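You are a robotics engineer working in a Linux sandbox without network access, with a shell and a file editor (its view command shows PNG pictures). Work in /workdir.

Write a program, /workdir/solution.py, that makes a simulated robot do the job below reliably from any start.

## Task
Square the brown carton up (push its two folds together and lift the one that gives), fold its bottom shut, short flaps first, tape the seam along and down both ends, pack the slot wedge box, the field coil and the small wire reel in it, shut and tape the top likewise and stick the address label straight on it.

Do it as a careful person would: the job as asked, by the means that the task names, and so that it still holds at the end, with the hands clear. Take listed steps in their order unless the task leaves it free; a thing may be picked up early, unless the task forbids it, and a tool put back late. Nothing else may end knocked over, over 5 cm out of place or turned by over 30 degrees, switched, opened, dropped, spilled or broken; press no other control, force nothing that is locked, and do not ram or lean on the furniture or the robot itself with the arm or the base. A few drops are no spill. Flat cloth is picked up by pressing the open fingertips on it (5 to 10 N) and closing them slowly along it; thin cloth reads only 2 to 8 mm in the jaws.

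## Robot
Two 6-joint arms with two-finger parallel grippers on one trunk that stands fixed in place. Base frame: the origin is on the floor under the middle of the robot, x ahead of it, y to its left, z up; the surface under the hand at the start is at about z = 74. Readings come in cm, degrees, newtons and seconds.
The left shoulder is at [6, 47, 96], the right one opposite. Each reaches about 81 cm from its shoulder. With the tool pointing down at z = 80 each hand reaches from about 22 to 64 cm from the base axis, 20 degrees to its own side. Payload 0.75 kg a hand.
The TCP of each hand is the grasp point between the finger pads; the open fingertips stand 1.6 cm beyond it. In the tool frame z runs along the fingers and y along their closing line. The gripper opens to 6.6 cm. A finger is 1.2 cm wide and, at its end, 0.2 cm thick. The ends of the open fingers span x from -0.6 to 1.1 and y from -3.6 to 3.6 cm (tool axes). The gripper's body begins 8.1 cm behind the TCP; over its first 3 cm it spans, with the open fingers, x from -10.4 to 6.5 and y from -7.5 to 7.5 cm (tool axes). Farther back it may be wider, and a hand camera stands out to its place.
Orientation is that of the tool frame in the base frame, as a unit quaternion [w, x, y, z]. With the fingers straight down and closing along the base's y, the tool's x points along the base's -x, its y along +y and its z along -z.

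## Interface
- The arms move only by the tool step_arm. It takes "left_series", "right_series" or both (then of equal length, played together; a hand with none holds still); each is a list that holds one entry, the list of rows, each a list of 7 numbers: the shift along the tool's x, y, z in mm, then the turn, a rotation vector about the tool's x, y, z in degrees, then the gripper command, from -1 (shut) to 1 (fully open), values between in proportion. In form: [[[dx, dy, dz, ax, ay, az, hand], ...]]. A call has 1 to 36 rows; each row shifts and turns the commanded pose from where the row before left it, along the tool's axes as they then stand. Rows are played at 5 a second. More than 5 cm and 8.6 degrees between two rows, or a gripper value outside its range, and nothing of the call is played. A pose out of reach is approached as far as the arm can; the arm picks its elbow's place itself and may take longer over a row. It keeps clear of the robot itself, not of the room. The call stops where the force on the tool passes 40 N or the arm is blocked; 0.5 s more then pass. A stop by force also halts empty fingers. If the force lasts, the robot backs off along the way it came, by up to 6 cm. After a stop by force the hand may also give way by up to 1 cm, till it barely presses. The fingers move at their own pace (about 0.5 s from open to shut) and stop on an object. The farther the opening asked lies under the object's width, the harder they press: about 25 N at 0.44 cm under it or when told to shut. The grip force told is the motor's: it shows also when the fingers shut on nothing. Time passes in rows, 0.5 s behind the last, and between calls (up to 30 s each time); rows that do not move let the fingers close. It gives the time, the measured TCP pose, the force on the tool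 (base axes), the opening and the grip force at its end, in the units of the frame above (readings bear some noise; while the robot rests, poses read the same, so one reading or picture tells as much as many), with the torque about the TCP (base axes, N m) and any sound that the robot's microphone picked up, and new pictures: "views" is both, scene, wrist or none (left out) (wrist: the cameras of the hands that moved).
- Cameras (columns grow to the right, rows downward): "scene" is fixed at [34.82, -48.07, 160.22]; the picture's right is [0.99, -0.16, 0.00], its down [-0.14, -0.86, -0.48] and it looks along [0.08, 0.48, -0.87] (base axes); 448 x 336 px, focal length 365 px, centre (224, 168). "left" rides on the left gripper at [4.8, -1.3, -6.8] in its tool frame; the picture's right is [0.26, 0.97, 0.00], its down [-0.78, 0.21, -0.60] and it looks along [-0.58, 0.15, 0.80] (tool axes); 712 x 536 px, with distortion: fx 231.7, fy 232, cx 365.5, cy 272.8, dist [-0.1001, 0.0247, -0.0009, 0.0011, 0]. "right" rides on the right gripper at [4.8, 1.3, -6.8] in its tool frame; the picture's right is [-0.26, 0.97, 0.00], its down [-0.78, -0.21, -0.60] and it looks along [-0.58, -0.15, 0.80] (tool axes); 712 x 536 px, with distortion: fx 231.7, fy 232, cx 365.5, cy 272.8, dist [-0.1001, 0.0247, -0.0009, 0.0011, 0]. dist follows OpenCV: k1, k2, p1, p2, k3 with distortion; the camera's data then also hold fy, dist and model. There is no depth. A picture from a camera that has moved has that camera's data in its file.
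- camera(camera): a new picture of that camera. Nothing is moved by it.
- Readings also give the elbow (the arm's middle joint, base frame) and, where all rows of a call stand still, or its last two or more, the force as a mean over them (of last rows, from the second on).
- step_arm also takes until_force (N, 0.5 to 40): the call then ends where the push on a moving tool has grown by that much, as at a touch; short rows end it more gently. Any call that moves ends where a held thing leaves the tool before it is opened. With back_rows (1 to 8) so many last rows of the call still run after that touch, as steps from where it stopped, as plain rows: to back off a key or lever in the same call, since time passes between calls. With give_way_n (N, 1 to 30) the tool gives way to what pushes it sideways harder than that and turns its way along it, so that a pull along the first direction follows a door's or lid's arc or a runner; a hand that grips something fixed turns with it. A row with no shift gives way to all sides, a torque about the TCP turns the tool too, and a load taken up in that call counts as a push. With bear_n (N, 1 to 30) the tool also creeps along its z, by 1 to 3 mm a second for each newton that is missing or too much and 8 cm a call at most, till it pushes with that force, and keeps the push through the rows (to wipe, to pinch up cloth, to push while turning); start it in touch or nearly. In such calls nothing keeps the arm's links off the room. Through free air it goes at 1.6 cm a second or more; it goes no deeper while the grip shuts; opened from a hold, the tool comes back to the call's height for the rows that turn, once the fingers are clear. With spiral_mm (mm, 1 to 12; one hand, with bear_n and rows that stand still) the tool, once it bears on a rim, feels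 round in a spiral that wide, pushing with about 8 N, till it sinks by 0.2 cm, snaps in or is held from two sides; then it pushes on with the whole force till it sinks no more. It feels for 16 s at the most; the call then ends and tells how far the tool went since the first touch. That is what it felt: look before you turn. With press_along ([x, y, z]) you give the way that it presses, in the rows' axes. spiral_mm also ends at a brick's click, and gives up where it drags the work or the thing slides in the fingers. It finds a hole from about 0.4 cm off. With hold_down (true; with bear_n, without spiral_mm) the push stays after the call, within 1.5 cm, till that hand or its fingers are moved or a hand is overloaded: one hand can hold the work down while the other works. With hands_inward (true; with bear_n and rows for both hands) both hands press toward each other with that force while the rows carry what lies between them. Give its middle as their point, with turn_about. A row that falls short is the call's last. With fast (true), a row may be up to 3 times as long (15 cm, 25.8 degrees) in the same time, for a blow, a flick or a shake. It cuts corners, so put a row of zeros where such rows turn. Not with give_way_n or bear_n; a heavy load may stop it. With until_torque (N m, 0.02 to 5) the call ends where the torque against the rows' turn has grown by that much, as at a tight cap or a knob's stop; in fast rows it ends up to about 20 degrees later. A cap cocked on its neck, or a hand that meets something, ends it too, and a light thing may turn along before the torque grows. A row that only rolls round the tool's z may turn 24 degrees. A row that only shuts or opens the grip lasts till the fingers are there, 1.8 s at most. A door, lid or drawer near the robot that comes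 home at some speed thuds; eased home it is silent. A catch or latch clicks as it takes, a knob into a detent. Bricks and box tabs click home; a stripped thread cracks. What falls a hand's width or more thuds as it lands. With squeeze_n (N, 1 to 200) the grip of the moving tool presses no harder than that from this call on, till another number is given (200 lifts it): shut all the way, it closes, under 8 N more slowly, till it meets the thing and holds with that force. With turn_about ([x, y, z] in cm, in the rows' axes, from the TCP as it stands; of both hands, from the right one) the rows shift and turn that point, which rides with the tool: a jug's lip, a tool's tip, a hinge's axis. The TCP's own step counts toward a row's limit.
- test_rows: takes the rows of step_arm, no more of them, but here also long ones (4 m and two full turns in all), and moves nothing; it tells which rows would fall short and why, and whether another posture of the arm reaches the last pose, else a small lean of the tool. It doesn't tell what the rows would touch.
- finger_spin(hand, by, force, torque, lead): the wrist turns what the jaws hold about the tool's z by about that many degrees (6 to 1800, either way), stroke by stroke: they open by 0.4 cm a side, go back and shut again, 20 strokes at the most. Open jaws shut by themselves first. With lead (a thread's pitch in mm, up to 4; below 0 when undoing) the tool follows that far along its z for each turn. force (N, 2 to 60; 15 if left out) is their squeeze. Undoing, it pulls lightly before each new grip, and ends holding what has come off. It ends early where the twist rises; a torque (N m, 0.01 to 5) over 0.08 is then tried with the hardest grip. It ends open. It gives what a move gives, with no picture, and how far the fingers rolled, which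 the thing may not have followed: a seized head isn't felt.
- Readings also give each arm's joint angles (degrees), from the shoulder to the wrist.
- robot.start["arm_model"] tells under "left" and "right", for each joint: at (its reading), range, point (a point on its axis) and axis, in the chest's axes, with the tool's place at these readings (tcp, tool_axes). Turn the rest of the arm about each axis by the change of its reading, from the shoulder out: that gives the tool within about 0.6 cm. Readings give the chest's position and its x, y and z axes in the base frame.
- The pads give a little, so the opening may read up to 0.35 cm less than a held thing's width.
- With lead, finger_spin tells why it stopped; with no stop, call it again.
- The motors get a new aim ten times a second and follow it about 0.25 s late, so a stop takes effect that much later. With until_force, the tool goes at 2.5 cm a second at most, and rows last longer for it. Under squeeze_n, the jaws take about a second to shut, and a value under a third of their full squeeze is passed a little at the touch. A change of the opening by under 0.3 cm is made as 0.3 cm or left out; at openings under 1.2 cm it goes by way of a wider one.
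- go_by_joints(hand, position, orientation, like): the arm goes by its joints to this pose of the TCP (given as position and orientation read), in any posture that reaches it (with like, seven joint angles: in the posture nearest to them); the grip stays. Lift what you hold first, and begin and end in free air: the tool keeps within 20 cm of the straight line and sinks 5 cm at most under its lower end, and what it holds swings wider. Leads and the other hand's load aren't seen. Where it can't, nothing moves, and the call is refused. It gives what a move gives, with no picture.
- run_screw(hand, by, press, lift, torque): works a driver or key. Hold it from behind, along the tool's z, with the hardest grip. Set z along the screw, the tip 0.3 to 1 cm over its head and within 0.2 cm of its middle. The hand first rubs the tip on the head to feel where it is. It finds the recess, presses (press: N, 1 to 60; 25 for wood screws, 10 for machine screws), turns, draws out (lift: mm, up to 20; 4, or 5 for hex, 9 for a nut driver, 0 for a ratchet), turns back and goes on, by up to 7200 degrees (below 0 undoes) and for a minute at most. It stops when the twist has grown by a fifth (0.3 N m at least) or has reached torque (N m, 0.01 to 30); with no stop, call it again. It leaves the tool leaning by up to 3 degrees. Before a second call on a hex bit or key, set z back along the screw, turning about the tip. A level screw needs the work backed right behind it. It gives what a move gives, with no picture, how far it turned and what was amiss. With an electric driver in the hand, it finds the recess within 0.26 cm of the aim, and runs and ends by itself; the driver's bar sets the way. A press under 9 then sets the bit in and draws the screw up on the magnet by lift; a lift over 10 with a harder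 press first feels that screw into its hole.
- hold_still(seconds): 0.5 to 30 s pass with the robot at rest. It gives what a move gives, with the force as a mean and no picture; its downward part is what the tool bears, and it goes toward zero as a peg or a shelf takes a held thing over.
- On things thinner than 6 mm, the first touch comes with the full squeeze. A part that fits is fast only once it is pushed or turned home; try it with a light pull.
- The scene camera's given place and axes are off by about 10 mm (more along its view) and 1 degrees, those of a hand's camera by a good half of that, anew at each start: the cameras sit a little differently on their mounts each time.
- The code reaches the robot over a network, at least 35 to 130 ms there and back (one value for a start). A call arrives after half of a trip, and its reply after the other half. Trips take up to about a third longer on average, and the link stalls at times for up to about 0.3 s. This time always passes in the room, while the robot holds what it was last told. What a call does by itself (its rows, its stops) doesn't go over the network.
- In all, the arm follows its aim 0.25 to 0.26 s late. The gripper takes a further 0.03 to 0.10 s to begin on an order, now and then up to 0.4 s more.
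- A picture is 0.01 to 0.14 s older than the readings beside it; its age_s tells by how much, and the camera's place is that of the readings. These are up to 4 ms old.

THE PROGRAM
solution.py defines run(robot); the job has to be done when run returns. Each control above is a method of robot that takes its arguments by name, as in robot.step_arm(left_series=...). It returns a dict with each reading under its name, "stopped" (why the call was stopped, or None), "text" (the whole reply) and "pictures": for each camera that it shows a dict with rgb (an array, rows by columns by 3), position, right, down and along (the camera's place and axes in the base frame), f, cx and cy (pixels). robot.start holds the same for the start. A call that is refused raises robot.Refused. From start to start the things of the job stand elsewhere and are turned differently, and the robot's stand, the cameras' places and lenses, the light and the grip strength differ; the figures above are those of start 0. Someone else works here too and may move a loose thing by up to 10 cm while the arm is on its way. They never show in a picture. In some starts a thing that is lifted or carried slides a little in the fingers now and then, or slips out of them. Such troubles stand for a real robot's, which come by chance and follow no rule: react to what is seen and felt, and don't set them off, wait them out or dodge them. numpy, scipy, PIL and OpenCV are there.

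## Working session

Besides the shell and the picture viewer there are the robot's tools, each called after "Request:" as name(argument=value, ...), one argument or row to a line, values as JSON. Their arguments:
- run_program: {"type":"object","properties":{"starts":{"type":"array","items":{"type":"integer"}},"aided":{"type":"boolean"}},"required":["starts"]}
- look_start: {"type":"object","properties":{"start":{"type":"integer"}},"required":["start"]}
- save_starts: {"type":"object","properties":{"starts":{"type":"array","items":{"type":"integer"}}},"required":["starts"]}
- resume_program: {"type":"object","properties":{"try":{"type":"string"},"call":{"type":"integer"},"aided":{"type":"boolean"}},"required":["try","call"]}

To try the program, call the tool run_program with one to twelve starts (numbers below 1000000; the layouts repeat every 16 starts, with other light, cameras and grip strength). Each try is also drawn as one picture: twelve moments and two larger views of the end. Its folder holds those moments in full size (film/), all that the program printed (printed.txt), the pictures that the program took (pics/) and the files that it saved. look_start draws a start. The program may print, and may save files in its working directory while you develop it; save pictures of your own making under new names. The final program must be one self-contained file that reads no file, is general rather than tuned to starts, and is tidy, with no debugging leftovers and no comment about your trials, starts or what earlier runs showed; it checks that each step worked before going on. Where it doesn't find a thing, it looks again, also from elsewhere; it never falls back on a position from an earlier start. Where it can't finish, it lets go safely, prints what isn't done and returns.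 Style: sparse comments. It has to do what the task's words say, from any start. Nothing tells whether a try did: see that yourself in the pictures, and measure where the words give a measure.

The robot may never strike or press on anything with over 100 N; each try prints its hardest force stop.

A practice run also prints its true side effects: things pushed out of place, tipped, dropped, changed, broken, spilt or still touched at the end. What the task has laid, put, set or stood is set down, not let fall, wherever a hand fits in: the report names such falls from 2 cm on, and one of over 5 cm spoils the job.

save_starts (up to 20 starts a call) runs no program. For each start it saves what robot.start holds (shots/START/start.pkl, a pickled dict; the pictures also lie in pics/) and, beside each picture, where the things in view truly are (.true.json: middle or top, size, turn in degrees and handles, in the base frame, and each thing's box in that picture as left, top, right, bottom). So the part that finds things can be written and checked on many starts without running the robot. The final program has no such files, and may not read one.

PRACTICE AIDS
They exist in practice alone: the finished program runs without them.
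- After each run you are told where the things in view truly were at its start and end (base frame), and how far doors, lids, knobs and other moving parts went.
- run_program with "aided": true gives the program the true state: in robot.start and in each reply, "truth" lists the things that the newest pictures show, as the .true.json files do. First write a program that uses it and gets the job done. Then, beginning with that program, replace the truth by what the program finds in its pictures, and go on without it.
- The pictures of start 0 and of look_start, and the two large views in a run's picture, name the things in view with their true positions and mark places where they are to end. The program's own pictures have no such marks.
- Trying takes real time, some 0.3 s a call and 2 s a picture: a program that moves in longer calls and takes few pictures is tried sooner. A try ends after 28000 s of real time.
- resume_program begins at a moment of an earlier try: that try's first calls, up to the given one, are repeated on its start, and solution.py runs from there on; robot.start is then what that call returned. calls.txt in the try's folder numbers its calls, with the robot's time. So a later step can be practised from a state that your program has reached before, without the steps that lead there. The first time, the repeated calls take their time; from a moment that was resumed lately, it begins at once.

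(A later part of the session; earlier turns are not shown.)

Request:
run_program(
  starts=[52,53,54,55,57,59,61,62,64,65,66,67],
  aided=true,
)

```text
start 52: the program ran to its end; ended at 574 s after 405 calls; force stops 0; side effects: none; picture: runs/087_start52/film.png
truly, at the start (base frame, cm): brown carton middle [42.6, 7.3, 74.2], turned -97.0 degrees; slot wedge box middle [43.0, 30.0, 76.1], turned -88.0 degrees; brown carton inside top [38.2, 7.9, 81.8], turned -97.0 degrees; field coil middle [51.9, 35.1, 76.2], turned -88.0 degrees; small wire reel middle [52.1, 25.3, 76.5], turned -88.0 degrees; address label middle [33.4, -30.9, 81.5], turned -100.0 degrees; packing board middle [47.8, 30.2, 74.3], turned -88.0 degrees; brown carton back bottom flap middle [32.0, -6.5, 75.1], turned to 0.0 degrees (shut 90.0, open 0.0); brown carton back wall middle [40.8, -7.6, 75.1], turned to 178.0 degrees (shut 90.0, open 0.0); brown carton back top flap middle [49.6, -8.6, 75.1], turned to 0.0 degrees (shut 90.0, open 0.0); brown carton front bottom flap middle [33.8, 8.4, 74.2], turned to 0.0 degrees (shut 90.0, open 0.0); brown carton left bottom flap middle [34.6, 11.3, 74.8], turned to 0.0 degrees (shut 90.0, open 0.0); label feeder middle [36.6, -31.5, 77.7], turned -100.0 degrees; brown carton left wall middle [43.0, 10.3, 74.8], turned to 2.0 degrees (shut 90.0, open 0.0); brown carton front top flap middle [51.4, 6.3, 74.2], turned to 0.0 degrees (shut 90.0, open 0.0); brown carton left top flap middle [51.4, 9.3, 74.8], turned to 0.0 degrees (shut 90.0, open 0.0)
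truly, at the end (base frame, cm): brown carton middle [39.2, -0.2, 79.2], turned -34.0 degrees; address label middle [33.9, -9.8, 84.5], turned -123.0 degrees; brown carton back top flap middle [33.3, -10.1, 84.3], turned to 90.3 degrees (shut 90.0, open 0.0); brown carton left top flap middle [29.5, -2.8, 83.9], turned to 90.2 degrees (shut 90.0, open 0.0); brown carton front top flap middle [37.1, -3.4, 84.3], turned to 90.2 degrees (shut 90.0, open 0.0); brown carton back wall middle [31.1, -13.3, 79.2], turned to 92.2 degrees (shut 90.0, open 0.0); brown carton right top flap middle [40.8, -10.7, 83.9], turned to 90.5 degrees (shut 90.0, open 0.0); brown carton left wall middle [26.3, -0.8, 79.2], turned to 87.8 degrees (shut 90.0, open 0.0); brown carton right wall middle [44.1, -12.7, 79.2], turned to 87.8 degrees (shut 90.0, open 0.0); label feeder middle [36.6, -31.5, 77.7], turned -100.0 degrees; packing board middle [47.8, 30.2, 74.3], turned -88.0 degrees; blue tape gun middle [58.0, -40.8, 76.9], turned 106.0 degrees; carton leaflet middle [75.0, -0.1, 87.3], turned -83.0 degrees
truly, parts that move: brown carton back bottom flap turns from 90 (shut) to 0 (open) degrees: 0 at the start, -1.5 to 90.3 on the way, 90 at the end; brown carton back wall turns from 90 (shut) to 0 (open) degrees: 178 at the start, 45 to 178 on the way, 92.2 at the end; brown carton back top flap turns from 90 (shut) to 0 (open) degrees: 0 at the start, -38.9 to 90.4 on the way, 90.3 at the end; brown carton front bottom flap turns from 90 (shut) to 0 (open) degrees: 0 at the start, -1.5 to 90.3 on the way, 90.1 at the end; brown carton left bottom flap turns from 90 (shut) to 0 (open) degrees: 0 at the start, -1.8 to 168.6 on the way, 89.8 at the end; brown carton left wall turns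 from 90 (shut) to 0 (open) degrees: 2 at the start, 2 to 135 on the way, 87.8 at the end; brown carton front top flap turns from 90 (shut) to 0 (open) degrees: 0 at the start, -39.1 to 90.4 on the way, 90.2 at the end; brown carton left top flap turns from 90 (shut) to 0 (open) degrees: 0 at the start, -0.9 to 165.3 on the way, 90.2 at the end

start 53: the program ran to its end; ended at 566 s after 389 calls; force stops 0; side effects: none; picture: runs/087_start53/film.png
truly, at the start (base frame, cm): brown carton middle [41.8, 6.2, 74.2], turned -79.0 degrees; slot wedge box middle [42.3, 30.9, 76.1], turned -99.0 degrees; brown carton inside top [37.5, 5.4, 81.8], turned -79.0 degrees; field coil middle [52.0, 34.2, 76.2], turned -99.0 degrees; small wire reel middle [50.4, 24.5, 76.5], turned -99.0 degrees; address label middle [36.5, -31.8, 81.5], turned -102.0 degrees; packing board middle [47.0, 30.1, 74.3], turned -99.0 degrees; brown carton back bottom flap middle [36.0, -10.2, 75.1], turned to 0.0 degrees (shut 90.0, open 0.0); brown carton back wall middle [44.7, -8.5, 75.1], turned to 178.0 degrees (shut 90.0, open 0.0); brown carton front bottom flap middle [33.1, 4.5, 74.2], turned to 0.0 degrees (shut 90.0, open 0.0); brown carton left wall middle [41.3, 9.2, 74.8], turned to 2.0 degrees (shut 90.0, open 0.0); brown carton left bottom flap middle [32.9, 7.5, 74.8], turned to 0.0 degrees (shut 90.0, open 0.0); brown carton left top flap middle [49.6, 10.8, 74.8], turned to 0.0 degrees (shut 90.0, open 0.0); brown carton back top flap middle [53.4, -6.8, 75.1], turned to 0.0 degrees (shut 90.0, open 0.0); brown carton front top flap middle [50.6, 7.9, 74.2], turned to 0.0 degrees (shut 90.0, open 0.0); label feeder middle [39.7, -32.5, 77.7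], turned -102.0 degrees
truly, at the end (base frame, cm): brown carton middle [39.0, 0.6, 79.2], turned -32.0 degrees; address label middle [32.7, -8.5, 84.5], turned -107.0 degrees; label feeder middle [39.7, -32.5, 77.7], turned -102.0 degrees; brown carton back top flap middle [33.3, -9.5, 84.3], turned to 90.3 degrees (shut 90.0, open 0.0); brown carton right top flap middle [40.9, -9.9, 83.9], turned to 90.5 degrees (shut 90.0, open 0.0); brown carton back wall middle [31.2, -12.7, 79.2], turned to 92.1 degrees (shut 90.0, open 0.0); brown carton right wall middle [44.1, -11.8, 79.2], turned to 87.9 degrees (shut 90.0, open 0.0); packing board middle [47.0, 30.1, 74.3], turned -99.0 degrees; brown carton front top flap middle [37.0, -2.7, 84.3], turned to 90.3 degrees (shut 90.0, open 0.0); brown carton left top flap middle [29.4, -2.3, 83.9], turned to 90.5 degrees (shut 90.0, open 0.0); blue tape gun middle [56.8, -38.4, 76.9], turned 90.0 degrees; brown carton left wall middle [26.1, -0.4, 79.2], turned to 87.9 degrees (shut 90.0, open 0.0)
truly, parts that move: brown carton back bottom flap turns from 90 (shut) to 0 (open) degrees: 0 at the start, -1.5 to 90.3 on the way, 90 at the end; brown carton back wall turns from 90 (shut) to 0 (open) degrees: 178 at the start, 45 to 178 on the way, 92.1 at the end; brown carton front bottom flap turns from 90 (shut) to 0 (open) degrees: 0 at the start, -1.5 to 90.3 on the way, 90.1 at the end; brown carton left wall turns from 90 (shut) to 0 (open) degrees: 2 at the start, 2 to 135 on the way, 87.9 at the end; brown carton left bottom flap turns from 90 (shut) to 0 (open) degrees: 0 at the start, -1.4 to 163.3 on the way, 89.8 at the end; brown carton left top flap turns from 90 (shut) to 0 (open) degrees: 0 at the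 start, 0 to 166.7 on the way, 90.5 at the end; brown carton back top flap turns from 90 (shut) to 0 (open) degrees: 0 at the start, -38.6 to 90.4 on the way, 90.3 at the end; brown carton front top flap turns from 90 (shut) to 0 (open) degrees: 0 at the start, -40 to 90.4 on the way, 90.3 at the end

start 54: the program ran to its end; ended at 446 s after 332 calls; force stops 0; side effects: pk carton back top is still touched; pk carton front top is still touched; picture: runs/087_start54/film.png
truly, at the start (base frame, cm): brown carton middle [41.5, 6.7, 74.2], turned -86.0 degrees; slot wedge box middle [41.9, 33.3, 76.1], turned -100.0 degrees; brown carton inside top [37.0, 6.4, 81.8], turned -86.0 degrees; field coil middle [51.5, 36.6, 76.2], turned -100.0 degrees; small wire reel middle [49.9, 26.9, 76.5], turned -100.0 degrees; address label middle [34.7, -29.9, 81.5], turned -114.0 degrees; brown carton back bottom flap middle [33.6, -8.8, 75.1], turned to 0.0 degrees (shut 90.0, open 0.0); brown carton back wall middle [42.4, -8.3, 75.1], turned to 178.0 degrees (shut 90.0, open 0.0); brown carton front bottom flap middle [32.6, 6.1, 74.2], turned to 0.0 degrees (shut 90.0, open 0.0); brown carton left bottom flap middle [32.8, 9.1, 74.8], turned to 0.0 degrees (shut 90.0, open 0.0); packing board middle [46.6, 32.5, 74.3], turned -100.0 degrees; brown carton left wall middle [41.3, 9.7, 74.8], turned to 2.0 degrees (shut 90.0, open 0.0); brown carton back top flap middle [51.3, -7.7, 75.1], turned to 0.0 degrees (shut 90.0, open 0.0); label feeder middle [37.7, -31.2, 77.7], turned -114.0 degrees; brown carton front top flap middle [50.3, 7.3, 74.2], turned to 0.0 degrees (shut 90.0, open 0.0); brown carton left top flap middle [49.8, 10.3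, 74.8], turned to 0.0 degrees (shut 90.0, open 0.0)
truly, at the end (base frame, cm): brown carton middle [44.9, 9.1, 79.2], turned -35.0 degrees; slot wedge box middle [37.4, 1.6, 78.3], turned -131.0 degrees; brown carton inside top [40.4, 2.8, 74.8], turned -35.0 degrees; field coil middle [41.4, -1.4, 76.3], turned -123.0 degrees; small wire reel middle [44.4, 4.4, 76.5], turned -44.0 degrees; address label middle [34.7, -29.9, 81.5], turned -114.0 degrees; brown carton back top flap middle [36.7, -3.4, 88.1], turned to 7.2 degrees (shut 90.0, open 0.0); brown carton front top flap middle [45.0, 9.3, 88.1], turned to -3.0 degrees (shut 90.0, open 0.0); brown carton back wall middle [36.5, -3.8, 79.3], turned to 92.3 degrees (shut 90.0, open 0.0); brown carton left top flap middle [34.7, 7.0, 85.8], turned to 61.1 degrees (shut 90.0, open 0.0); brown carton right top flap middle [46.2, -1.4, 83.8], turned to 91.3 degrees (shut 90.0, open 0.0); brown carton back bottom flap middle [38.7, -0.6, 74.2], turned to 90.0 degrees (shut 90.0, open 0.0); brown carton front bottom flap middle [42.7, 6.0, 74.2], turned to 89.9 degrees (shut 90.0, open 0.0); brown carton left wall middle [31.9, 8.8, 79.2], turned to 87.7 degrees (shut 90.0, open 0.0); brown carton right wall middle [49.4, -3.5, 79.2], turned to 87.7 degrees (shut 90.0, open 0.0); brown carton left bottom flap middle [35.1, 6.8, 74.5], turned to 89.7 degrees (shut 90.0, open 0.0)
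truly, parts that move: brown carton back bottom flap turns from 90 (shut) to 0 (open) degrees: 0 at the start, -1.5 to 90.3 on the way, 90 at the end; brown carton back wall turns from 90 (shut) to 0 (open) degrees: 178 at the start, 45 to 178 on the way, 92.3 at the end; brown carton front bottom flap turns from 90 (shut) to 0 (open) degrees: 0 at the start, -1.5 to 90.3 on the way, 89.9 at the end; brown carton left bottom flap turns from 90 (shut) to 0 (open) degrees: 0 at the start, -2.6 to 168.2 on the way, 89.7 at the end; brown carton left wall turns from 90 (shut) to 0 (open) degrees: 2 at the start, 2 to 135 on the way, 87.7 at the end; brown carton back top flap turns from 90 (shut) to 0 (open) degrees: 0 at the start, -38.4 to 7.6 on the way, 7.2 at the end; brown carton front top flap turns from 90 (shut) to 0 (open) degrees: 0 at the start, -38.8 to 1.7 on the way, -3 at the end; brown carton left top flap turns from 90 (shut) to 0 (open) degrees: 0 at the start, -0.1 to 104.6 on the way, 61.1 at the end

start 55: the program ran to its end; ended at 597 s after 412 calls; force stops 0; side effects: none; picture: runs/087_start55/film.png
truly, at the start (base frame, cm): brown carton middle [43.4, 7.6, 74.2], turned -73.0 degrees; slot wedge box middle [41.4, 30.9, 76.1], turned -90.0 degrees; brown carton inside top [39.1, 6.3, 81.8], turned -73.0 degrees; field coil middle [50.4, 35.8, 76.2], turned -90.0 degrees; small wire reel middle [50.4, 26.0, 76.5], turned -90.0 degrees; address label middle [36.4, -30.2, 81.5], turned -77.0 degrees; brown carton back bottom flap middle [39.3, -9.3, 75.1], turned to 0.0 degrees (shut 90.0, open 0.0); packing board middle [46.2, 30.9, 74.3], turned -90.0 degrees; brown carton back wall middle [47.8, -6.7, 75.1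], turned to 178.0 degrees (shut 90.0, open 0.0); brown carton front bottom flap middle [34.9, 5.0, 74.2], turned to 0.0 degrees (shut 90.0, open 0.0); brown carton left bottom flap middle [34.3, 8.0, 74.8], turned to 0.0 degrees (shut 90.0, open 0.0); label feeder middle [39.6, -29.5, 77.7], turned -77.0 degrees; brown carton left wall middle [42.5, 10.5, 74.8], turned to 2.0 degrees (shut 90.0, open 0.0); brown carton back top flap middle [56.3, -4.1, 75.1], turned to 0.0 degrees (shut 90.0, open 0.0); brown carton front top flap middle [51.8, 10.2, 74.2], turned to 0.0 degrees (shut 90.0, open 0.0); brown carton left top flap middle [50.6, 13.0, 74.8], turned to 0.0 degrees (shut 90.0, open 0.0)
truly, at the end (base frame, cm): brown carton middle [39.1, 0.5, 79.2], turned -32.0 degrees; address label middle [34.0, -9.3, 84.5], turned -120.0 degrees; label feeder middle [39.6, -29.5, 77.7], turned -77.0 degrees; brown carton back top flap middle [33.4, -9.6, 84.3], turned to 90.4 degrees (shut 90.0, open 0.0); brown carton right top flap middle [41.0, -10.0, 83.6], turned to 94.7 degrees (shut 90.0, open 0.0); brown carton back wall middle [31.4, -12.8, 79.2], turned to 92.5 degrees (shut 90.0, open 0.0); packing board middle [46.2, 31.0, 74.3], turned -90.0 degrees; brown carton right wall middle [44.3, -11.9, 79.2], turned to 87.5 degrees (shut 90.0, open 0.0); brown carton front top flap middle [37.0, -2.7, 84.3], turned to 90.4 degrees (shut 90.0, open 0.0); brown carton left top flap middle [29.5, -2.4, 83.4], turned to 97.4 degrees (shut 90.0, open 0.0); blue tape gun middle [56.4, -39.0, 76.9], turned 87.0 degrees; brown carton left wall middle [26.2, -0.5, 79.2], turned to 87.5 degrees (shut 90.0, open 0.0)
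truly, parts that move: brown carton back bottom flap turns from 90 (shut) to 0 (open) degrees: 0 at the start, -1.5 to 90.4 on the way, 90 at the end; brown carton back wall turns from 90 (shut) to 0 (open) degrees: 178 at the start, 45 to 178 on the way, 92.5 at the end; brown carton front bottom flap turns from 90 (shut) to 0 (open) degrees: 0 at the start, -1.5 to 90.4 on the way, 90.1 at the end; brown carton left bottom flap turns from 90 (shut) to 0 (open) degrees: 0 at the start, -2.1 to 165.8 on the way, 89.8 at the end; brown carton left wall turns from 90 (shut) to 0 (open) degrees: 2 at the start, 2 to 135 on the way, 87.5 at the end; brown carton back top flap turns from 90 (shut) to 0 (open) degrees: 0 at the start, -38.2 to 90.5 on the way, 90.4 at the end; brown carton front top flap turns from 90 (shut) to 0 (open) degrees: 0 at the start, -37.2 to 90.5 on the way, 90.4 at the end; brown carton left top flap turns from 90 (shut) to 0 (open) degrees: 0 at the start, 0 to 170.9 on the way, 97.4 at the end

start 57: the program ran to its end; ended at 688 s after 456 calls; force stops 0; side effects: none; picture: runs/087_start57/film.png
truly, at the start (base frame, cm): brown carton middle [45.4, 7.6, 74.2], turned -81.0 degrees; slot wedge box middle [41.5, 34.0, 76.1], turned -99.0 degrees; brown carton inside top [41.0, 6.9, 81.8], turned -81.0 degrees; field coil middle [51.1, 37.3, 76.2], turned -99.0 degrees; small wire reel middle [49.6, 27.7, 76.5], turned -99.0 degrees; address label middle [35.3, -31.1, 81.5], turned -56.0 degrees; brown carton back bottom flap middle [38.8, -8.6, 75.1], turned to 0.0 degrees (shut 90.0, open 0.0); brown carton front bottom flap middle [36.6, 6.2, 74.2], turned to 0.0 degrees (shut 90.0, open 0.0); brown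 carton left bottom flap middle [36.5, 9.3, 74.8], turned to 0.0 degrees (shut 90.0, open 0.0); brown carton back wall middle [47.6, -7.2, 75.1], turned to 178.0 degrees (shut 90.0, open 0.0); brown carton left wall middle [44.9, 10.6, 74.8], turned to 2.0 degrees (shut 90.0, open 0.0); packing board middle [46.2, 33.3, 74.3], turned -99.0 degrees; brown carton back top flap middle [56.4, -5.9, 75.1], turned to 0.0 degrees (shut 90.0, open 0.0); brown carton front top flap middle [54.1, 8.9, 74.2], turned to 0.0 degrees (shut 90.0, open 0.0); brown carton left top flap middle [53.3, 11.8, 74.8], turned to 0.0 degrees (shut 90.0, open 0.0); label feeder middle [38.0, -29.3, 77.7], turned -56.0 degrees
truly, at the end (base frame, cm): brown carton middle [39.6, 0.6, 79.2], turned -33.0 degrees; address label middle [33.4, -8.4, 84.5], turned -107.0 degrees; brown carton back top flap middle [33.8, -9.3, 84.3], turned to 90.3 degrees (shut 90.0, open 0.0); brown carton left top flap middle [30.0, -2.1, 83.9], turned to 90.2 degrees (shut 90.0, open 0.0); brown carton front top flap middle [37.5, -2.6, 84.3], turned to 90.3 degrees (shut 90.0, open 0.0); brown carton back wall middle [31.7, -12.5, 79.2], turned to 92.3 degrees (shut 90.0, open 0.0); brown carton left wall middle [26.7, -0.1, 79.2], turned to 87.7 degrees (shut 90.0, open 0.0); brown carton right top flap middle [41.3, -9.8, 83.9], turned to 90.3 degrees (shut 90.0, open 0.0); brown carton right wall middle [44.6, -11.8, 79.2], turned to 87.7 degrees (shut 90.0, open 0.0); label feeder middle [38.0, -29.3, 77.7], turned -56.0 degrees; packing board middle [46.2, 33.3, 74.3], turned -99.0 degrees; blue tape gun middle [54.5, -37.2, 76.9], turned 89.0 degrees
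truly, parts that move: brown carton back bottom flap turns from 90 (shut) to 0 (open) degrees: 0 at the start, -1.5 to 90.4 on the way, 90 at the end; brown carton front bottom flap turns from 90 (shut) to 0 (open) degrees: 0 at the start, -1.4 to 90.4 on the way, 90.2 at the end; brown carton left bottom flap turns from 90 (shut) to 0 (open) degrees: 0 at the start, -0.8 to 168.7 on the way, 89.9 at the end; brown carton back wall turns from 90 (shut) to 0 (open) degrees: 178 at the start, 45 to 178 on the way, 92.3 at the end; brown carton left wall turns from 90 (shut) to 0 (open) degrees: 2 at the start, 2 to 135 on the way, 87.7 at the end; brown carton back top flap turns from 90 (shut) to 0 (open) degrees: 0 at the start, -37.9 to 90.4 on the way, 90.3 at the end; brown carton front top flap turns from 90 (shut) to 0 (open) degrees: 0 at the start, -38.4 to 90.3 on the way, 90.3 at the end; brown carton left top flap turns from 90 (shut) to 0 (open) degrees: 0 at the start, 0 to 165 on the way, 90.2 at the end

start 59: the program ran to its end; ended at 598 s after 403 calls; force stops 0; side effects: none; picture: runs/087_start59/film.png
truly, at the start (base frame, cm): slot wedge box middle [41.8, 34.1, 76.1], turned -100.0 degrees; brown carton inside top [39.2, 11.0, 81.8], turned -122.0 degrees; field coil middle [51.5, 37.3, 76.2], turned -100.0 degrees; small wire reel middle [49.8, 27.7, 76.5], turned -100.0 degrees; address label middle [37.2, -32.2, 81.5], turned -101.0 degrees; brown carton back bottom flap middle [27.5, 0.7, 75.1], turned to 0.0 degrees (shut 90.0, open 0.0); brown carton back wall middle [35.1, -4.0, 75.1], turned to 178.0 degrees (shut 90.0, open 0.0); brown carton right bottom flap middle [26.3, -2.1, 74.4], turned to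 -0.0 degrees (shut 90.0, open 0.0); brown carton back top flap middle [42.6, -8.7, 75.1], turned to 0.0 degrees (shut 90.0, open 0.0); packing board middle [46.5, 33.3, 74.3], turned -100.0 degrees; brown carton left bottom flap middle [37.4, 15.7, 74.8], turned to 0.0 degrees (shut 90.0, open 0.0); brown carton front bottom flap middle [35.5, 13.4, 74.2], turned to 0.0 degrees (shut 90.0, open 0.0); brown carton left wall middle [44.6, 11.2, 74.8], turned to 2.0 degrees (shut 90.0, open 0.0); brown carton front top flap middle [50.5, 4.0, 74.2], turned to 0.0 degrees (shut 90.0, open 0.0); brown carton left top flap middle [51.8, 6.7, 74.8], turned to 0.0 degrees (shut 90.0, open 0.0); label feeder middle [40.4, -32.9, 77.7], turned -101.0 degrees
truly, at the end (base frame, cm): brown carton middle [40.2, 0.1, 79.2], turned -35.0 degrees; address label middle [34.1, -8.0, 84.5], turned -107.0 degrees; label feeder middle [40.4, -32.9, 77.7], turned -102.0 degrees; brown carton back top flap middle [34.2, -9.8, 84.3], turned to 90.4 degrees (shut 90.0, open 0.0); brown carton right top flap middle [41.7, -10.4, 83.8], turned to 91.3 degrees (shut 90.0, open 0.0); brown carton back wall middle [32.0, -12.9, 79.2], turned to 92.3 degrees (shut 90.0, open 0.0); brown carton right wall middle [44.9, -12.5, 79.2], turned to 87.7 degrees (shut 90.0, open 0.0); packing board middle [46.5, 33.3, 74.3], turned -100.0 degrees; brown carton front top flap middle [38.1, -3.1, 84.3], turned to 90.3 degrees (shut 90.0, open 0.0); brown carton left top flap middle [30.5, -2.4, 83.8], turned to 92.4 degrees (shut 90.0, open 0.0); blue tape gun middle [55.9, -35.6, 76.9], turned 89.0 degrees; brown carton left wall middle [27.3, -0.4, 79.2], turned to 87.7 degrees (shut 90.0, open 0.0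)
truly, parts that move: brown carton back bottom flap turns from 90 (shut) to 0 (open) degrees: 0 at the start, -1.5 to 90.4 on the way, 90 at the end; brown carton back wall turns from 90 (shut) to 0 (open) degrees: 178 at the start, 45 to 178 on the way, 92.3 at the end; brown carton right bottom flap turns from 90 (shut) to 0 (open) degrees: -0 at the start, -0.1 to 159.7 on the way, 89.8 at the end; brown carton back top flap turns from 90 (shut) to 0 (open) degrees: 0 at the start, -38.4 to 90.4 on the way, 90.4 at the end; brown carton left bottom flap turns from 90 (shut) to 0 (open) degrees: 0 at the start, -0.6 to 170.1 on the way, 89.9 at the end; brown carton front bottom flap turns from 90 (shut) to 0 (open) degrees: 0 at the start, -1.5 to 90.4 on the way, 90.2 at the end; brown carton left wall turns from 90 (shut) to 0 (open) degrees: 2 at the start, 2 to 135 on the way, 87.7 at the end; brown carton front top flap turns from 90 (shut) to 0 (open) degrees: 0 at the start, -38.1 to 90.4 on the way, 90.3 at the end

start 61: the program ran to its end; ended at 601 s after 426 calls; force stops 0; side effects: none; picture: runs/087_start61/film.png
truly, at the start (base frame, cm): brown carton middle [44.2, 6.5, 74.2], turned -95.0 degrees; slot wedge box middle [41.1, 31.1, 76.1], turned -72.0 degrees; brown carton inside top [39.8, 6.8, 81.8], turned -95.0 degrees; field coil middle [48.1, 38.5, 76.2], turned -72.0 degrees; small wire reel middle [51.2, 29.2, 76.5], turned -72.0 degrees; address label middle [34.0, -30.5, 81.5], turned -77.0 degrees; brown carton back bottom flap middle [34.2, -7.8, 75.1], turned to 0.0 degrees (shut 90.0, open 0.0); brown carton back wall middle [43.0, -8.5, 75.1], turned to 178.0 degrees (shut 90.0, open 0.0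); brown carton back top flap middle [51.9, -9.2, 75.1], turned to 0.0 degrees (shut 90.0, open 0.0); brown carton front bottom flap middle [35.4, 7.2, 74.2], turned to 0.0 degrees (shut 90.0, open 0.0); label feeder middle [37.2, -29.7, 77.7], turned -77.0 degrees; brown carton left bottom flap middle [36.0, 10.2, 74.8], turned to 0.0 degrees (shut 90.0, open 0.0); brown carton left wall middle [44.4, 9.5, 74.8], turned to 2.0 degrees (shut 90.0, open 0.0); packing board middle [45.7, 32.6, 74.3], turned -72.0 degrees; brown carton front top flap middle [53.1, 5.8, 74.2], turned to 0.0 degrees (shut 90.0, open 0.0); brown carton left top flap middle [52.9, 8.8, 74.8], turned to 0.0 degrees (shut 90.0, open 0.0)
truly, at the end (base frame, cm): brown carton middle [40.0, 0.1, 79.2], turned -33.0 degrees; address label middle [35.2, -9.4, 84.5], turned -119.0 degrees; label feeder middle [37.2, -29.7, 77.7], turned -77.0 degrees; brown carton back top flap middle [33.9, -9.7, 84.3], turned to 90.4 degrees (shut 90.0, open 0.0); brown carton right top flap middle [41.6, -10.2, 83.8], turned to 91.6 degrees (shut 90.0, open 0.0); brown carton back wall middle [31.8, -12.9, 79.2], turned to 91.1 degrees (shut 90.0, open 0.0); packing board middle [45.7, 32.6, 74.3], turned -72.0 degrees; brown carton right wall middle [44.8, -12.2, 79.2], turned to 88.9 degrees (shut 90.0, open 0.0); brown carton front top flap middle [37.9, -3.1, 84.3], turned to 90.3 degrees (shut 90.0, open 0.0); brown carton left top flap middle [30.2, -2.6, 83.8], turned to 91.2 degrees (shut 90.0, open 0.0); blue tape gun middle [54.6, -36.9, 76.9], turned 87.0 degrees; brown carton left wall middle [27.0, -0.5, 79.2], turned to 88.9 degrees (shut 90.0, open 0.0)
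truly, parts that move: brown carton back bottom flap turns from 90 (shut) to 0 (open) degrees: 0 at the start, -1.7 to 90.4 on the way, 90 at the end; brown carton back wall turns from 90 (shut) to 0 (open) degrees: 178 at the start, 45 to 178 on the way, 91.1 at the end; brown carton back top flap turns from 90 (shut) to 0 (open) degrees: 0 at the start, -38.5 to 90.5 on the way, 90.4 at the end; brown carton front bottom flap turns from 90 (shut) to 0 (open) degrees: 0 at the start, -1.5 to 90.4 on the way, 90.1 at the end; brown carton left bottom flap turns from 90 (shut) to 0 (open) degrees: 0 at the start, -0.2 to 168.9 on the way, 89.9 at the end; brown carton left wall turns from 90 (shut) to 0 (open) degrees: 2 at the start, 2 to 135 on the way, 88.9 at the end; brown carton front top flap turns from 90 (shut) to 0 (open) degrees: 0 at the start, -37.2 to 90.4 on the way, 90.3 at the end; brown carton left top flap turns from 90 (shut) to 0 (open) degrees: 0 at the start, 0 to 169.2 on the way, 91.2 at the end

start 62: the program ran to its end; ended at 591 s after 410 calls; force stops 0; side effects: none; picture: runs/087_start62/film.png
truly, at the start (base frame, cm): brown carton middle [44.7, 8.4, 74.2], turned -94.0 degrees; slot wedge box middle [42.9, 34.4, 76.1], turned -106.0 degrees; brown carton inside top [40.2, 8.7, 81.8], turned -94.0 degrees; field coil middle [52.8, 36.6, 76.2], turned -106.0 degrees; small wire reel middle [50.2, 27.1, 76.5], turned -106.0 degrees; address label middle [36.8, -32.1, 81.5], turned -109.0 degrees; brown carton back bottom flap middle [34.7, -5.9, 75.1], turned to 0.0 degrees (shut 90.0, open 0.0); packing board middle [47.5, 33.1, 74.3], turned -106.0 degrees; brown carton back wall middle [43.5,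 -6.6, 75.1], turned to 178.0 degrees (shut 90.0, open 0.0); brown carton front bottom flap middle [35.8, 9.0, 74.2], turned to 0.0 degrees (shut 90.0, open 0.0); brown carton back top flap middle [52.4, -7.3, 75.1], turned to 0.0 degrees (shut 90.0, open 0.0); brown carton left bottom flap middle [36.4, 12.0, 74.8], turned to 0.0 degrees (shut 90.0, open 0.0); brown carton left wall middle [44.9, 11.4, 74.8], turned to 2.0 degrees (shut 90.0, open 0.0); brown carton left top flap middle [53.4, 10.7, 74.8], turned to 0.0 degrees (shut 90.0, open 0.0); label feeder middle [40.0, -33.1, 77.7], turned -109.0 degrees; brown carton front top flap middle [53.5, 7.7, 74.2], turned to 0.0 degrees (shut 90.0, open 0.0)
truly, at the end (base frame, cm): brown carton middle [39.9, 0.7, 79.2], turned -34.0 degrees; address label middle [34.8, -8.8, 84.5], turned -122.0 degrees; brown carton back top flap middle [34.0, -9.3, 84.3], turned to 90.3 degrees (shut 90.0, open 0.0); brown carton left top flap middle [30.2, -2.0, 83.9], turned to 90.7 degrees (shut 90.0, open 0.0); brown carton front top flap middle [37.8, -2.5, 84.3], turned to 90.3 degrees (shut 90.0, open 0.0); brown carton back wall middle [31.9, -12.4, 79.2], turned to 92.1 degrees (shut 90.0, open 0.0); brown carton right top flap middle [41.6, -9.8, 83.9], turned to 90.0 degrees (shut 90.0, open 0.0); brown carton left wall middle [27.0, 0.0, 79.2], turned to 87.9 degrees (shut 90.0, open 0.0); brown carton right wall middle [44.8, -11.8, 79.2], turned to 87.9 degrees (shut 90.0, open 0.0); label feeder middle [40.0, -33.2, 77.7], turned -109.0 degrees; packing board middle [47.5, 33.1, 74.3], turned -106.0 degrees; blue tape gun middle [56.5, -37.6, 76.9], turned 92.0 degrees
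truly, parts that move: brown carton back bottom flap turns from 90 (shut) to 0 (open) degrees: 0 at the start, -1.7 to 90.4 on the way, 90 at the end; brown carton back wall turns from 90 (shut) to 0 (open) degrees: 178 at the start, 45 to 178 on the way, 92.1 at the end; brown carton front bottom flap turns from 90 (shut) to 0 (open) degrees: 0 at the start, -1.5 to 90.5 on the way, 90.2 at the end; brown carton back top flap turns from 90 (shut) to 0 (open) degrees: 0 at the start, -38.5 to 90.4 on the way, 90.3 at the end; brown carton left bottom flap turns from 90 (shut) to 0 (open) degrees: 0 at the start, -0.6 to 170.8 on the way, 89.7 at the end; brown carton left wall turns from 90 (shut) to 0 (open) degrees: 2 at the start, 2 to 135 on the way, 87.9 at the end; brown carton left top flap turns from 90 (shut) to 0 (open) degrees: 0 at the start, 0 to 167 on the way, 90.7 at the end; brown carton front top flap turns from 90 (shut) to 0 (open) degrees: 0 at the start, -37.4 to 90.4 on the way, 90.3 at the end

start 64: the program ran to its end; ended at 577 s after 395 calls; force stops 0; side effects: none; picture: runs/087_start64/film.png
truly, at the start (base frame, cm): brown carton middle [41.8, 6.2, 74.2], turned -72.0 degrees; slot wedge box middle [42.2, 31.7, 76.1], turned -101.0 degrees; brown carton inside top [37.5, 4.9, 81.8], turned -72.0 degrees; field coil middle [51.9, 34.7, 76.2], turned -101.0 degrees; small wire reel middle [50.1, 25.1, 76.5], turned -101.0 degrees; address label middle [34.2, -33.2, 81.5], turned -80.0 degrees; brown carton back bottom flap middle [38.0, -10.8, 75.1], turned to 0.0 degrees (shut 90.0, open 0.0); brown carton back wall middle [46.4, -8.0, 75.1], turned to 178.0 degrees (shut 90.0, open 0.0); brown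 carton front bottom flap middle [33.3, 3.5, 74.2], turned to 0.0 degrees (shut 90.0, open 0.0); brown carton left bottom flap middle [32.8, 6.5, 74.8], turned to 0.0 degrees (shut 90.0, open 0.0); brown carton left wall middle [40.8, 9.1, 74.8], turned to 2.0 degrees (shut 90.0, open 0.0); brown carton back top flap middle [54.9, -5.2, 75.1], turned to 0.0 degrees (shut 90.0, open 0.0); brown carton front top flap middle [50.2, 9.0, 74.2], turned to 0.0 degrees (shut 90.0, open 0.0); brown carton left top flap middle [48.9, 11.8, 74.8], turned to 0.0 degrees (shut 90.0, open 0.0); packing board middle [46.9, 30.8, 74.3], turned -101.0 degrees; label feeder middle [37.4, -32.7, 77.7], turned -80.0 degrees
truly, at the end (base frame, cm): brown carton middle [39.6, 0.8, 79.2], turned -33.0 degrees; address label middle [34.7, -9.1, 84.6], turned -122.0 degrees; brown carton left top flap middle [29.9, -2.0, 83.9], turned to 90.8 degrees (shut 90.0, open 0.0); brown carton back top flap middle [33.7, -9.1, 84.3], turned to 90.3 degrees (shut 90.0, open 0.0); brown carton front top flap middle [37.5, -2.4, 84.3], turned to 90.3 degrees (shut 90.0, open 0.0); brown carton left wall middle [26.6, 0.0, 79.2], turned to 88.4 degrees (shut 90.0, open 0.0); brown carton right top flap middle [41.3, -9.5, 83.8], turned to 91.4 degrees (shut 90.0, open 0.0); brown carton back wall middle [31.6, -12.3, 79.2], turned to 91.6 degrees (shut 90.0, open 0.0); brown carton right wall middle [44.6, -11.5, 79.2], turned to 88.4 degrees (shut 90.0, open 0.0); label feeder middle [37.4, -32.7, 77.7], turned -80.0 degrees; blue tape gun middle [54.3, -35.3, 76.9], turned 86.0 degrees; packing board middle [46.9, 30.8, 74.3], turned -101.0 degrees; carton leaflet middle [77.8, -2.1, 87.3], turned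 -81.0 degrees
truly, parts that move: brown carton back bottom flap turns from 90 (shut) to 0 (open) degrees: 0 at the start, -0.7 to 90.3 on the way, 90 at the end; brown carton back wall turns from 90 (shut) to 0 (open) degrees: 178 at the start, 45 to 178 on the way, 91.6 at the end; brown carton front bottom flap turns from 90 (shut) to 0 (open) degrees: 0 at the start, -1.5 to 90.3 on the way, 90.1 at the end; brown carton left bottom flap turns from 90 (shut) to 0 (open) degrees: 0 at the start, -2.3 to 166.7 on the way, 89.8 at the end; brown carton left wall turns from 90 (shut) to 0 (open) degrees: 2 at the start, 2 to 135 on the way, 88.4 at the end; brown carton back top flap turns from 90 (shut) to 0 (open) degrees: 0 at the start, -38.6 to 90.4 on the way, 90.3 at the end; brown carton front top flap turns from 90 (shut) to 0 (open) degrees: 0 at the start, -35.5 to 90.4 on the way, 90.3 at the end; brown carton left top flap turns from 90 (shut) to 0 (open) degrees: 0 at the start, 0 to 166.4 on the way, 90.8 at the end

start 65: the program ran to its end; ended at 583 s after 406 calls; force stops 0; side effects: none; picture: runs/087_start65/film.png
truly, at the start (base frame, cm): brown carton middle [42.4, 7.5, 74.2], turned -103.0 degrees; slot wedge box middle [43.6, 32.5, 76.1], turned -88.0 degrees; brown carton inside top [38.1, 8.5, 81.8], turned -103.0 degrees; field coil middle [52.4, 37.7, 76.2], turned -88.0 degrees; small wire reel middle [52.7, 27.9, 76.5], turned -88.0 degrees; address label middle [36.6, -31.2, 81.5], turned -101.0 degrees; brown carton back bottom flap middle [30.3, -5.0, 75.1], turned to 0.0 degrees (shut 90.0, open 0.0); brown carton back wall middle [38.9, -7.1, 75.1], turned to 178.0 degrees (shut 90.0, open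 0.0); packing board middle [48.4, 32.7, 74.3], turned -88.0 degrees; brown carton front bottom flap middle [33.8, 9.5, 74.2], turned to 0.0 degrees (shut 90.0, open 0.0); brown carton back top flap middle [47.6, -9.2, 75.1], turned to 0.0 degrees (shut 90.0, open 0.0); brown carton left bottom flap middle [34.8, 12.4, 74.8], turned to 0.0 degrees (shut 90.0, open 0.0); brown carton left wall middle [43.1, 10.4, 74.8], turned to 2.0 degrees (shut 90.0, open 0.0); label feeder middle [39.9, -31.8, 77.7], turned -101.0 degrees; brown carton front top flap middle [51.0, 5.4, 74.2], turned to 0.0 degrees (shut 90.0, open 0.0); brown carton left top flap middle [51.4, 8.4, 74.8], turned to 0.0 degrees (shut 90.0, open 0.0)
truly, at the end (base frame, cm): brown carton middle [40.1, 0.7, 79.2], turned -34.0 degrees; address label middle [35.2, -8.6, 84.5], turned -122.0 degrees; brown carton back top flap middle [34.0, -9.0, 84.3], turned to 90.3 degrees (shut 90.0, open 0.0); brown carton left top flap middle [30.3, -1.9, 83.9], turned to 90.0 degrees (shut 90.0, open 0.0); brown carton front top flap middle [38.0, -2.4, 84.3], turned to 90.3 degrees (shut 90.0, open 0.0); brown carton back wall middle [31.9, -12.2, 79.2], turned to 91.1 degrees (shut 90.0, open 0.0); brown carton right top flap middle [41.7, -9.6, 83.9], turned to 90.0 degrees (shut 90.0, open 0.0); brown carton left wall middle [27.1, 0.2, 79.2], turned to 88.9 degrees (shut 90.0, open 0.0); brown carton right wall middle [44.9, -11.7, 79.2], turned to 88.9 degrees (shut 90.0, open 0.0); label feeder middle [39.9, -31.8, 77.7], turned -101.0 degrees; packing board middle [48.4, 32.7, 74.3], turned -88.0 degrees; blue tape gun middle [55.9, -37.5, 76.9], turned 87.0 degrees; carton leaflet middle [75.6, 1.8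, 87.3], turned -97.0 degrees
truly, parts that move: brown carton back bottom flap turns from 90 (shut) to 0 (open) degrees: 0 at the start, -0.9 to 90.3 on the way, 90 at the end; brown carton back wall turns from 90 (shut) to 0 (open) degrees: 178 at the start, 45 to 178 on the way, 91.1 at the end; brown carton front bottom flap turns from 90 (shut) to 0 (open) degrees: 0 at the start, -1.4 to 90.3 on the way, 90.1 at the end; brown carton back top flap turns from 90 (shut) to 0 (open) degrees: 0 at the start, -38 to 90.4 on the way, 90.3 at the end; brown carton left bottom flap turns from 90 (shut) to 0 (open) degrees: 0 at the start, -2.9 to 168.8 on the way, 89.8 at the end; brown carton left wall turns from 90 (shut) to 0 (open) degrees: 2 at the start, 2 to 135 on the way, 88.9 at the end; brown carton front top flap turns from 90 (shut) to 0 (open) degrees: 0 at the start, -37.4 to 90.4 on the way, 90.3 at the end; brown carton left top flap turns from 90 (shut) to 0 (open) degrees: 0 at the start, 0 to 167.6 on the way, 90 at the end

start 66: the program ran to its end; ended at 556 s after 404 calls; force stops 0; side effects: none; picture: runs/087_start66/film.png
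truly, at the start (base frame, cm): brown carton middle [42.0, 6.8, 74.2], turned -101.0 degrees; slot wedge box middle [40.4, 31.4, 76.1], turned -91.0 degrees; brown carton inside top [37.7, 7.6, 81.8], turned -101.0 degrees; field coil middle [49.5, 36.1, 76.2], turned -91.0 degrees; small wire reel middle [49.4, 26.3, 76.5], turned -91.0 degrees; address label middle [36.4, -35.7, 81.5], turned -56.0 degrees; brown carton back bottom flap middle [30.5, -6.3, 75.1], turned to 0.0 degrees (shut 90.0, open 0.0); brown carton back wall middle [39.2, -7.9, 75.1], turned to 178.0 degrees (shut 90.0, open 0.0); brown carton back top flap middle [48.0, -9.6, 75.1], turned to 0.0 degrees (shut 90.0, open 0.0); brown carton front bottom flap middle [33.3, 8.4, 74.2], turned to 0.0 degrees (shut 90.0, open 0.0); brown carton left bottom flap middle [34.3, 11.3, 74.8], turned to 0.0 degrees (shut 90.0, open 0.0); brown carton left wall middle [42.6, 9.7, 74.8], turned to 2.0 degrees (shut 90.0, open 0.0); brown carton front top flap middle [50.8, 5.1, 74.2], turned to 0.0 degrees (shut 90.0, open 0.0); packing board middle [45.2, 31.3, 74.3], turned -91.0 degrees; brown carton left top flap middle [50.9, 8.2, 74.8], turned to 0.0 degrees (shut 90.0, open 0.0); label feeder middle [39.1, -33.8, 77.7], turned -56.0 degrees
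truly, at the end (base frame, cm): brown carton middle [38.9, 1.4, 79.2], turned -34.0 degrees; address label middle [33.9, -8.3, 84.5], turned -123.0 degrees; brown carton left top flap middle [29.2, -1.2, 83.9], turned to 90.0 degrees (shut 90.0, open 0.0); brown carton back top flap middle [32.9, -8.5, 84.3], turned to 90.3 degrees (shut 90.0, open 0.0); brown carton front top flap middle [36.8, -1.8, 84.3], turned to 90.3 degrees (shut 90.0, open 0.0); brown carton right top flap middle [40.5, -9.0, 83.9], turned to 90.0 degrees (shut 90.0, open 0.0); brown carton left wall middle [26.0, 0.8, 79.2], turned to 87.9 degrees (shut 90.0, open 0.0); brown carton back wall middle [30.8, -11.7, 79.2], turned to 92.1 degrees (shut 90.0, open 0.0); brown carton right wall middle [43.8, -11.1, 79.2], turned to 87.9 degrees (shut 90.0, open 0.0); label feeder middle [39.1, -33.8, 77.7], turned -56.0 degrees; blue tape gun middle [58.8, -39.1, 76.9], turned 97.0 degrees; packing board middle [45.2, 31.3, 74.3], turned -91.0 degrees; carton leaflet middle [77.3, 1.8, 87.3], turned -91.0 degrees
truly, parts that move: brown carton back bottom flap turns from 90 (shut) to 0 (open) degrees: 0 at the start, -1.5 to 90.3 on the way, 90 at the end; brown carton back wall turns from 90 (shut) to 0 (open) degrees: 178 at the start, 45 to 178 on the way, 92.1 at the end; brown carton back top flap turns from 90 (shut) to 0 (open) degrees: 0 at the start, -38.4 to 90.3 on the way, 90.3 at the end; brown carton front bottom flap turns from 90 (shut) to 0 (open) degrees: 0 at the start, -1.5 to 90.3 on the way, 90.1 at the end; brown carton left bottom flap turns from 90 (shut) to 0 (open) degrees: 0 at the start, -2.3 to 162.8 on the way, 89.8 at the end; brown carton left wall turns from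 90 (shut) to 0 (open) degrees: 2 at the start, 2 to 135 on the way, 87.9 at the end; brown carton front top flap turns from 90 (shut) to 0 (open) degrees: 0 at the start, -35 to 90.3 on the way, 90.3 at the end; brown carton left top flap turns from 90 (shut) to 0 (open) degrees: 0 at the start, 0 to 167.8 on the way, 90 at the end

start 67: the program ran to its end; ended at 587 s after 421 calls; force stops 0; side effects: none; picture: runs/087_start67/film.png
truly, at the start (base frame, cm): brown carton middle [46.5, 6.7, 74.2], turned -94.0 degrees; slot wedge box middle [43.7, 32.4, 76.1], turned -95.0 degrees; brown carton inside top [42.0, 7.0, 81.8], turned -94.0 degrees; field coil middle [53.1, 36.3, 76.2], turned -95.0 degrees; small wire reel middle [52.2, 26.6, 76.5], turned -95.0 degrees; address label middle [33.7, -32.3, 81.5], turned -100.0 degrees; brown carton back bottom flap middle [36.6, -7.6, 75.1], turned to 0.0 degrees (shut 90.0, open 0.0); brown carton back wall middle [45.5, -8.2, 75.1], turned to 178.0 degrees (shut 90.0, open 0.0); brown carton front bottom flap middle [37.6, 7.3, 74.2], turned to 0.0 degrees (shut 90.0, open 0.0); brown carton left bottom flap middle [38.2, 10.3, 74.8], turned to 0.0 degrees (shut 90.0, open 0.0); packing board middle [48.5, 31.9, 74.3], turned -95.0 degrees; brown carton left wall middle [46.7, 9.7, 74.8], turned to 2.0 degrees (shut 90.0, open 0.0); brown carton back top flap middle [54.3, -8.8, 75.1], turned to 0.0 degrees (shut 90.0, open 0.0); brown carton front top flap middle [55.4, 6.1, 74.2], turned to 0.0 degrees (shut 90.0, open 0.0); label feeder middle [37.0, -32.9, 77.7], turned -100.0 degrees; brown carton left top flap middle [55.2, 9.2, 74.8], turned to 0.0 degrees (shut 90.0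, open 0.0)
truly, at the end (base frame, cm): brown carton middle [39.6, 1.0, 79.2], turned -33.0 degrees; address label middle [34.6, -8.7, 84.5], turned -121.0 degrees; brown carton back top flap middle [33.8, -9.1, 84.3], turned to 90.3 degrees (shut 90.0, open 0.0); brown carton left top flap middle [30.0, -1.8, 83.9], turned to 90.3 degrees (shut 90.0, open 0.0); brown carton front top flap middle [37.5, -2.2, 84.3], turned to 90.2 degrees (shut 90.0, open 0.0); brown carton back wall middle [31.7, -12.3, 79.2], turned to 92.5 degrees (shut 90.0, open 0.0); brown carton right top flap middle [41.3, -9.5, 83.8], turned to 91.1 degrees (shut 90.0, open 0.0); brown carton left wall middle [26.7, 0.2, 79.2], turned to 87.5 degrees (shut 90.0, open 0.0); brown carton right wall middle [44.6, -11.5, 79.2], turned to 87.5 degrees (shut 90.0, open 0.0); label feeder middle [37.0, -32.9, 77.7], turned -100.0 degrees; packing board middle [48.5, 31.9, 74.3], turned -95.0 degrees; blue tape gun middle [55.9, -40.8, 76.9], turned 80.0 degrees
truly, parts that move: brown carton back bottom flap turns from 90 (shut) to 0 (open) degrees: 0 at the start, -1.6 to 90.4 on the way, 90 at the end; brown carton back wall turns from 90 (shut) to 0 (open) degrees: 178 at the start, 45 to 178 on the way, 92.5 at the end; brown carton front bottom flap turns from 90 (shut) to 0 (open) degrees: 0 at the start, -1.5 to 90.4 on the way, 90.1 at the end; brown carton left bottom flap turns from 90 (shut) to 0 (open) degrees: 0 at the start, -2.6 to 166.4 on the way, 89.8 at the end; brown carton left wall turns from 90 (shut) to 0 (open) degrees: 2 at the start, 2 to 135 on the way, 87.5 at the end; brown carton back top flap turns from 90 (shut) to 0 (open) degrees: 0 at the start, -38.3 to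 90.4 on the way, 90.3 at the end; brown carton front top flap turns from 90 (shut) to 0 (open) degrees: 0 at the start, -36.8 to 90.3 on the way, 90.2 at the end; brown carton left top flap turns from 90 (shut) to 0 (open) degrees: 0 at the start, 0 to 164.9 on the way, 90.3 at the end
```

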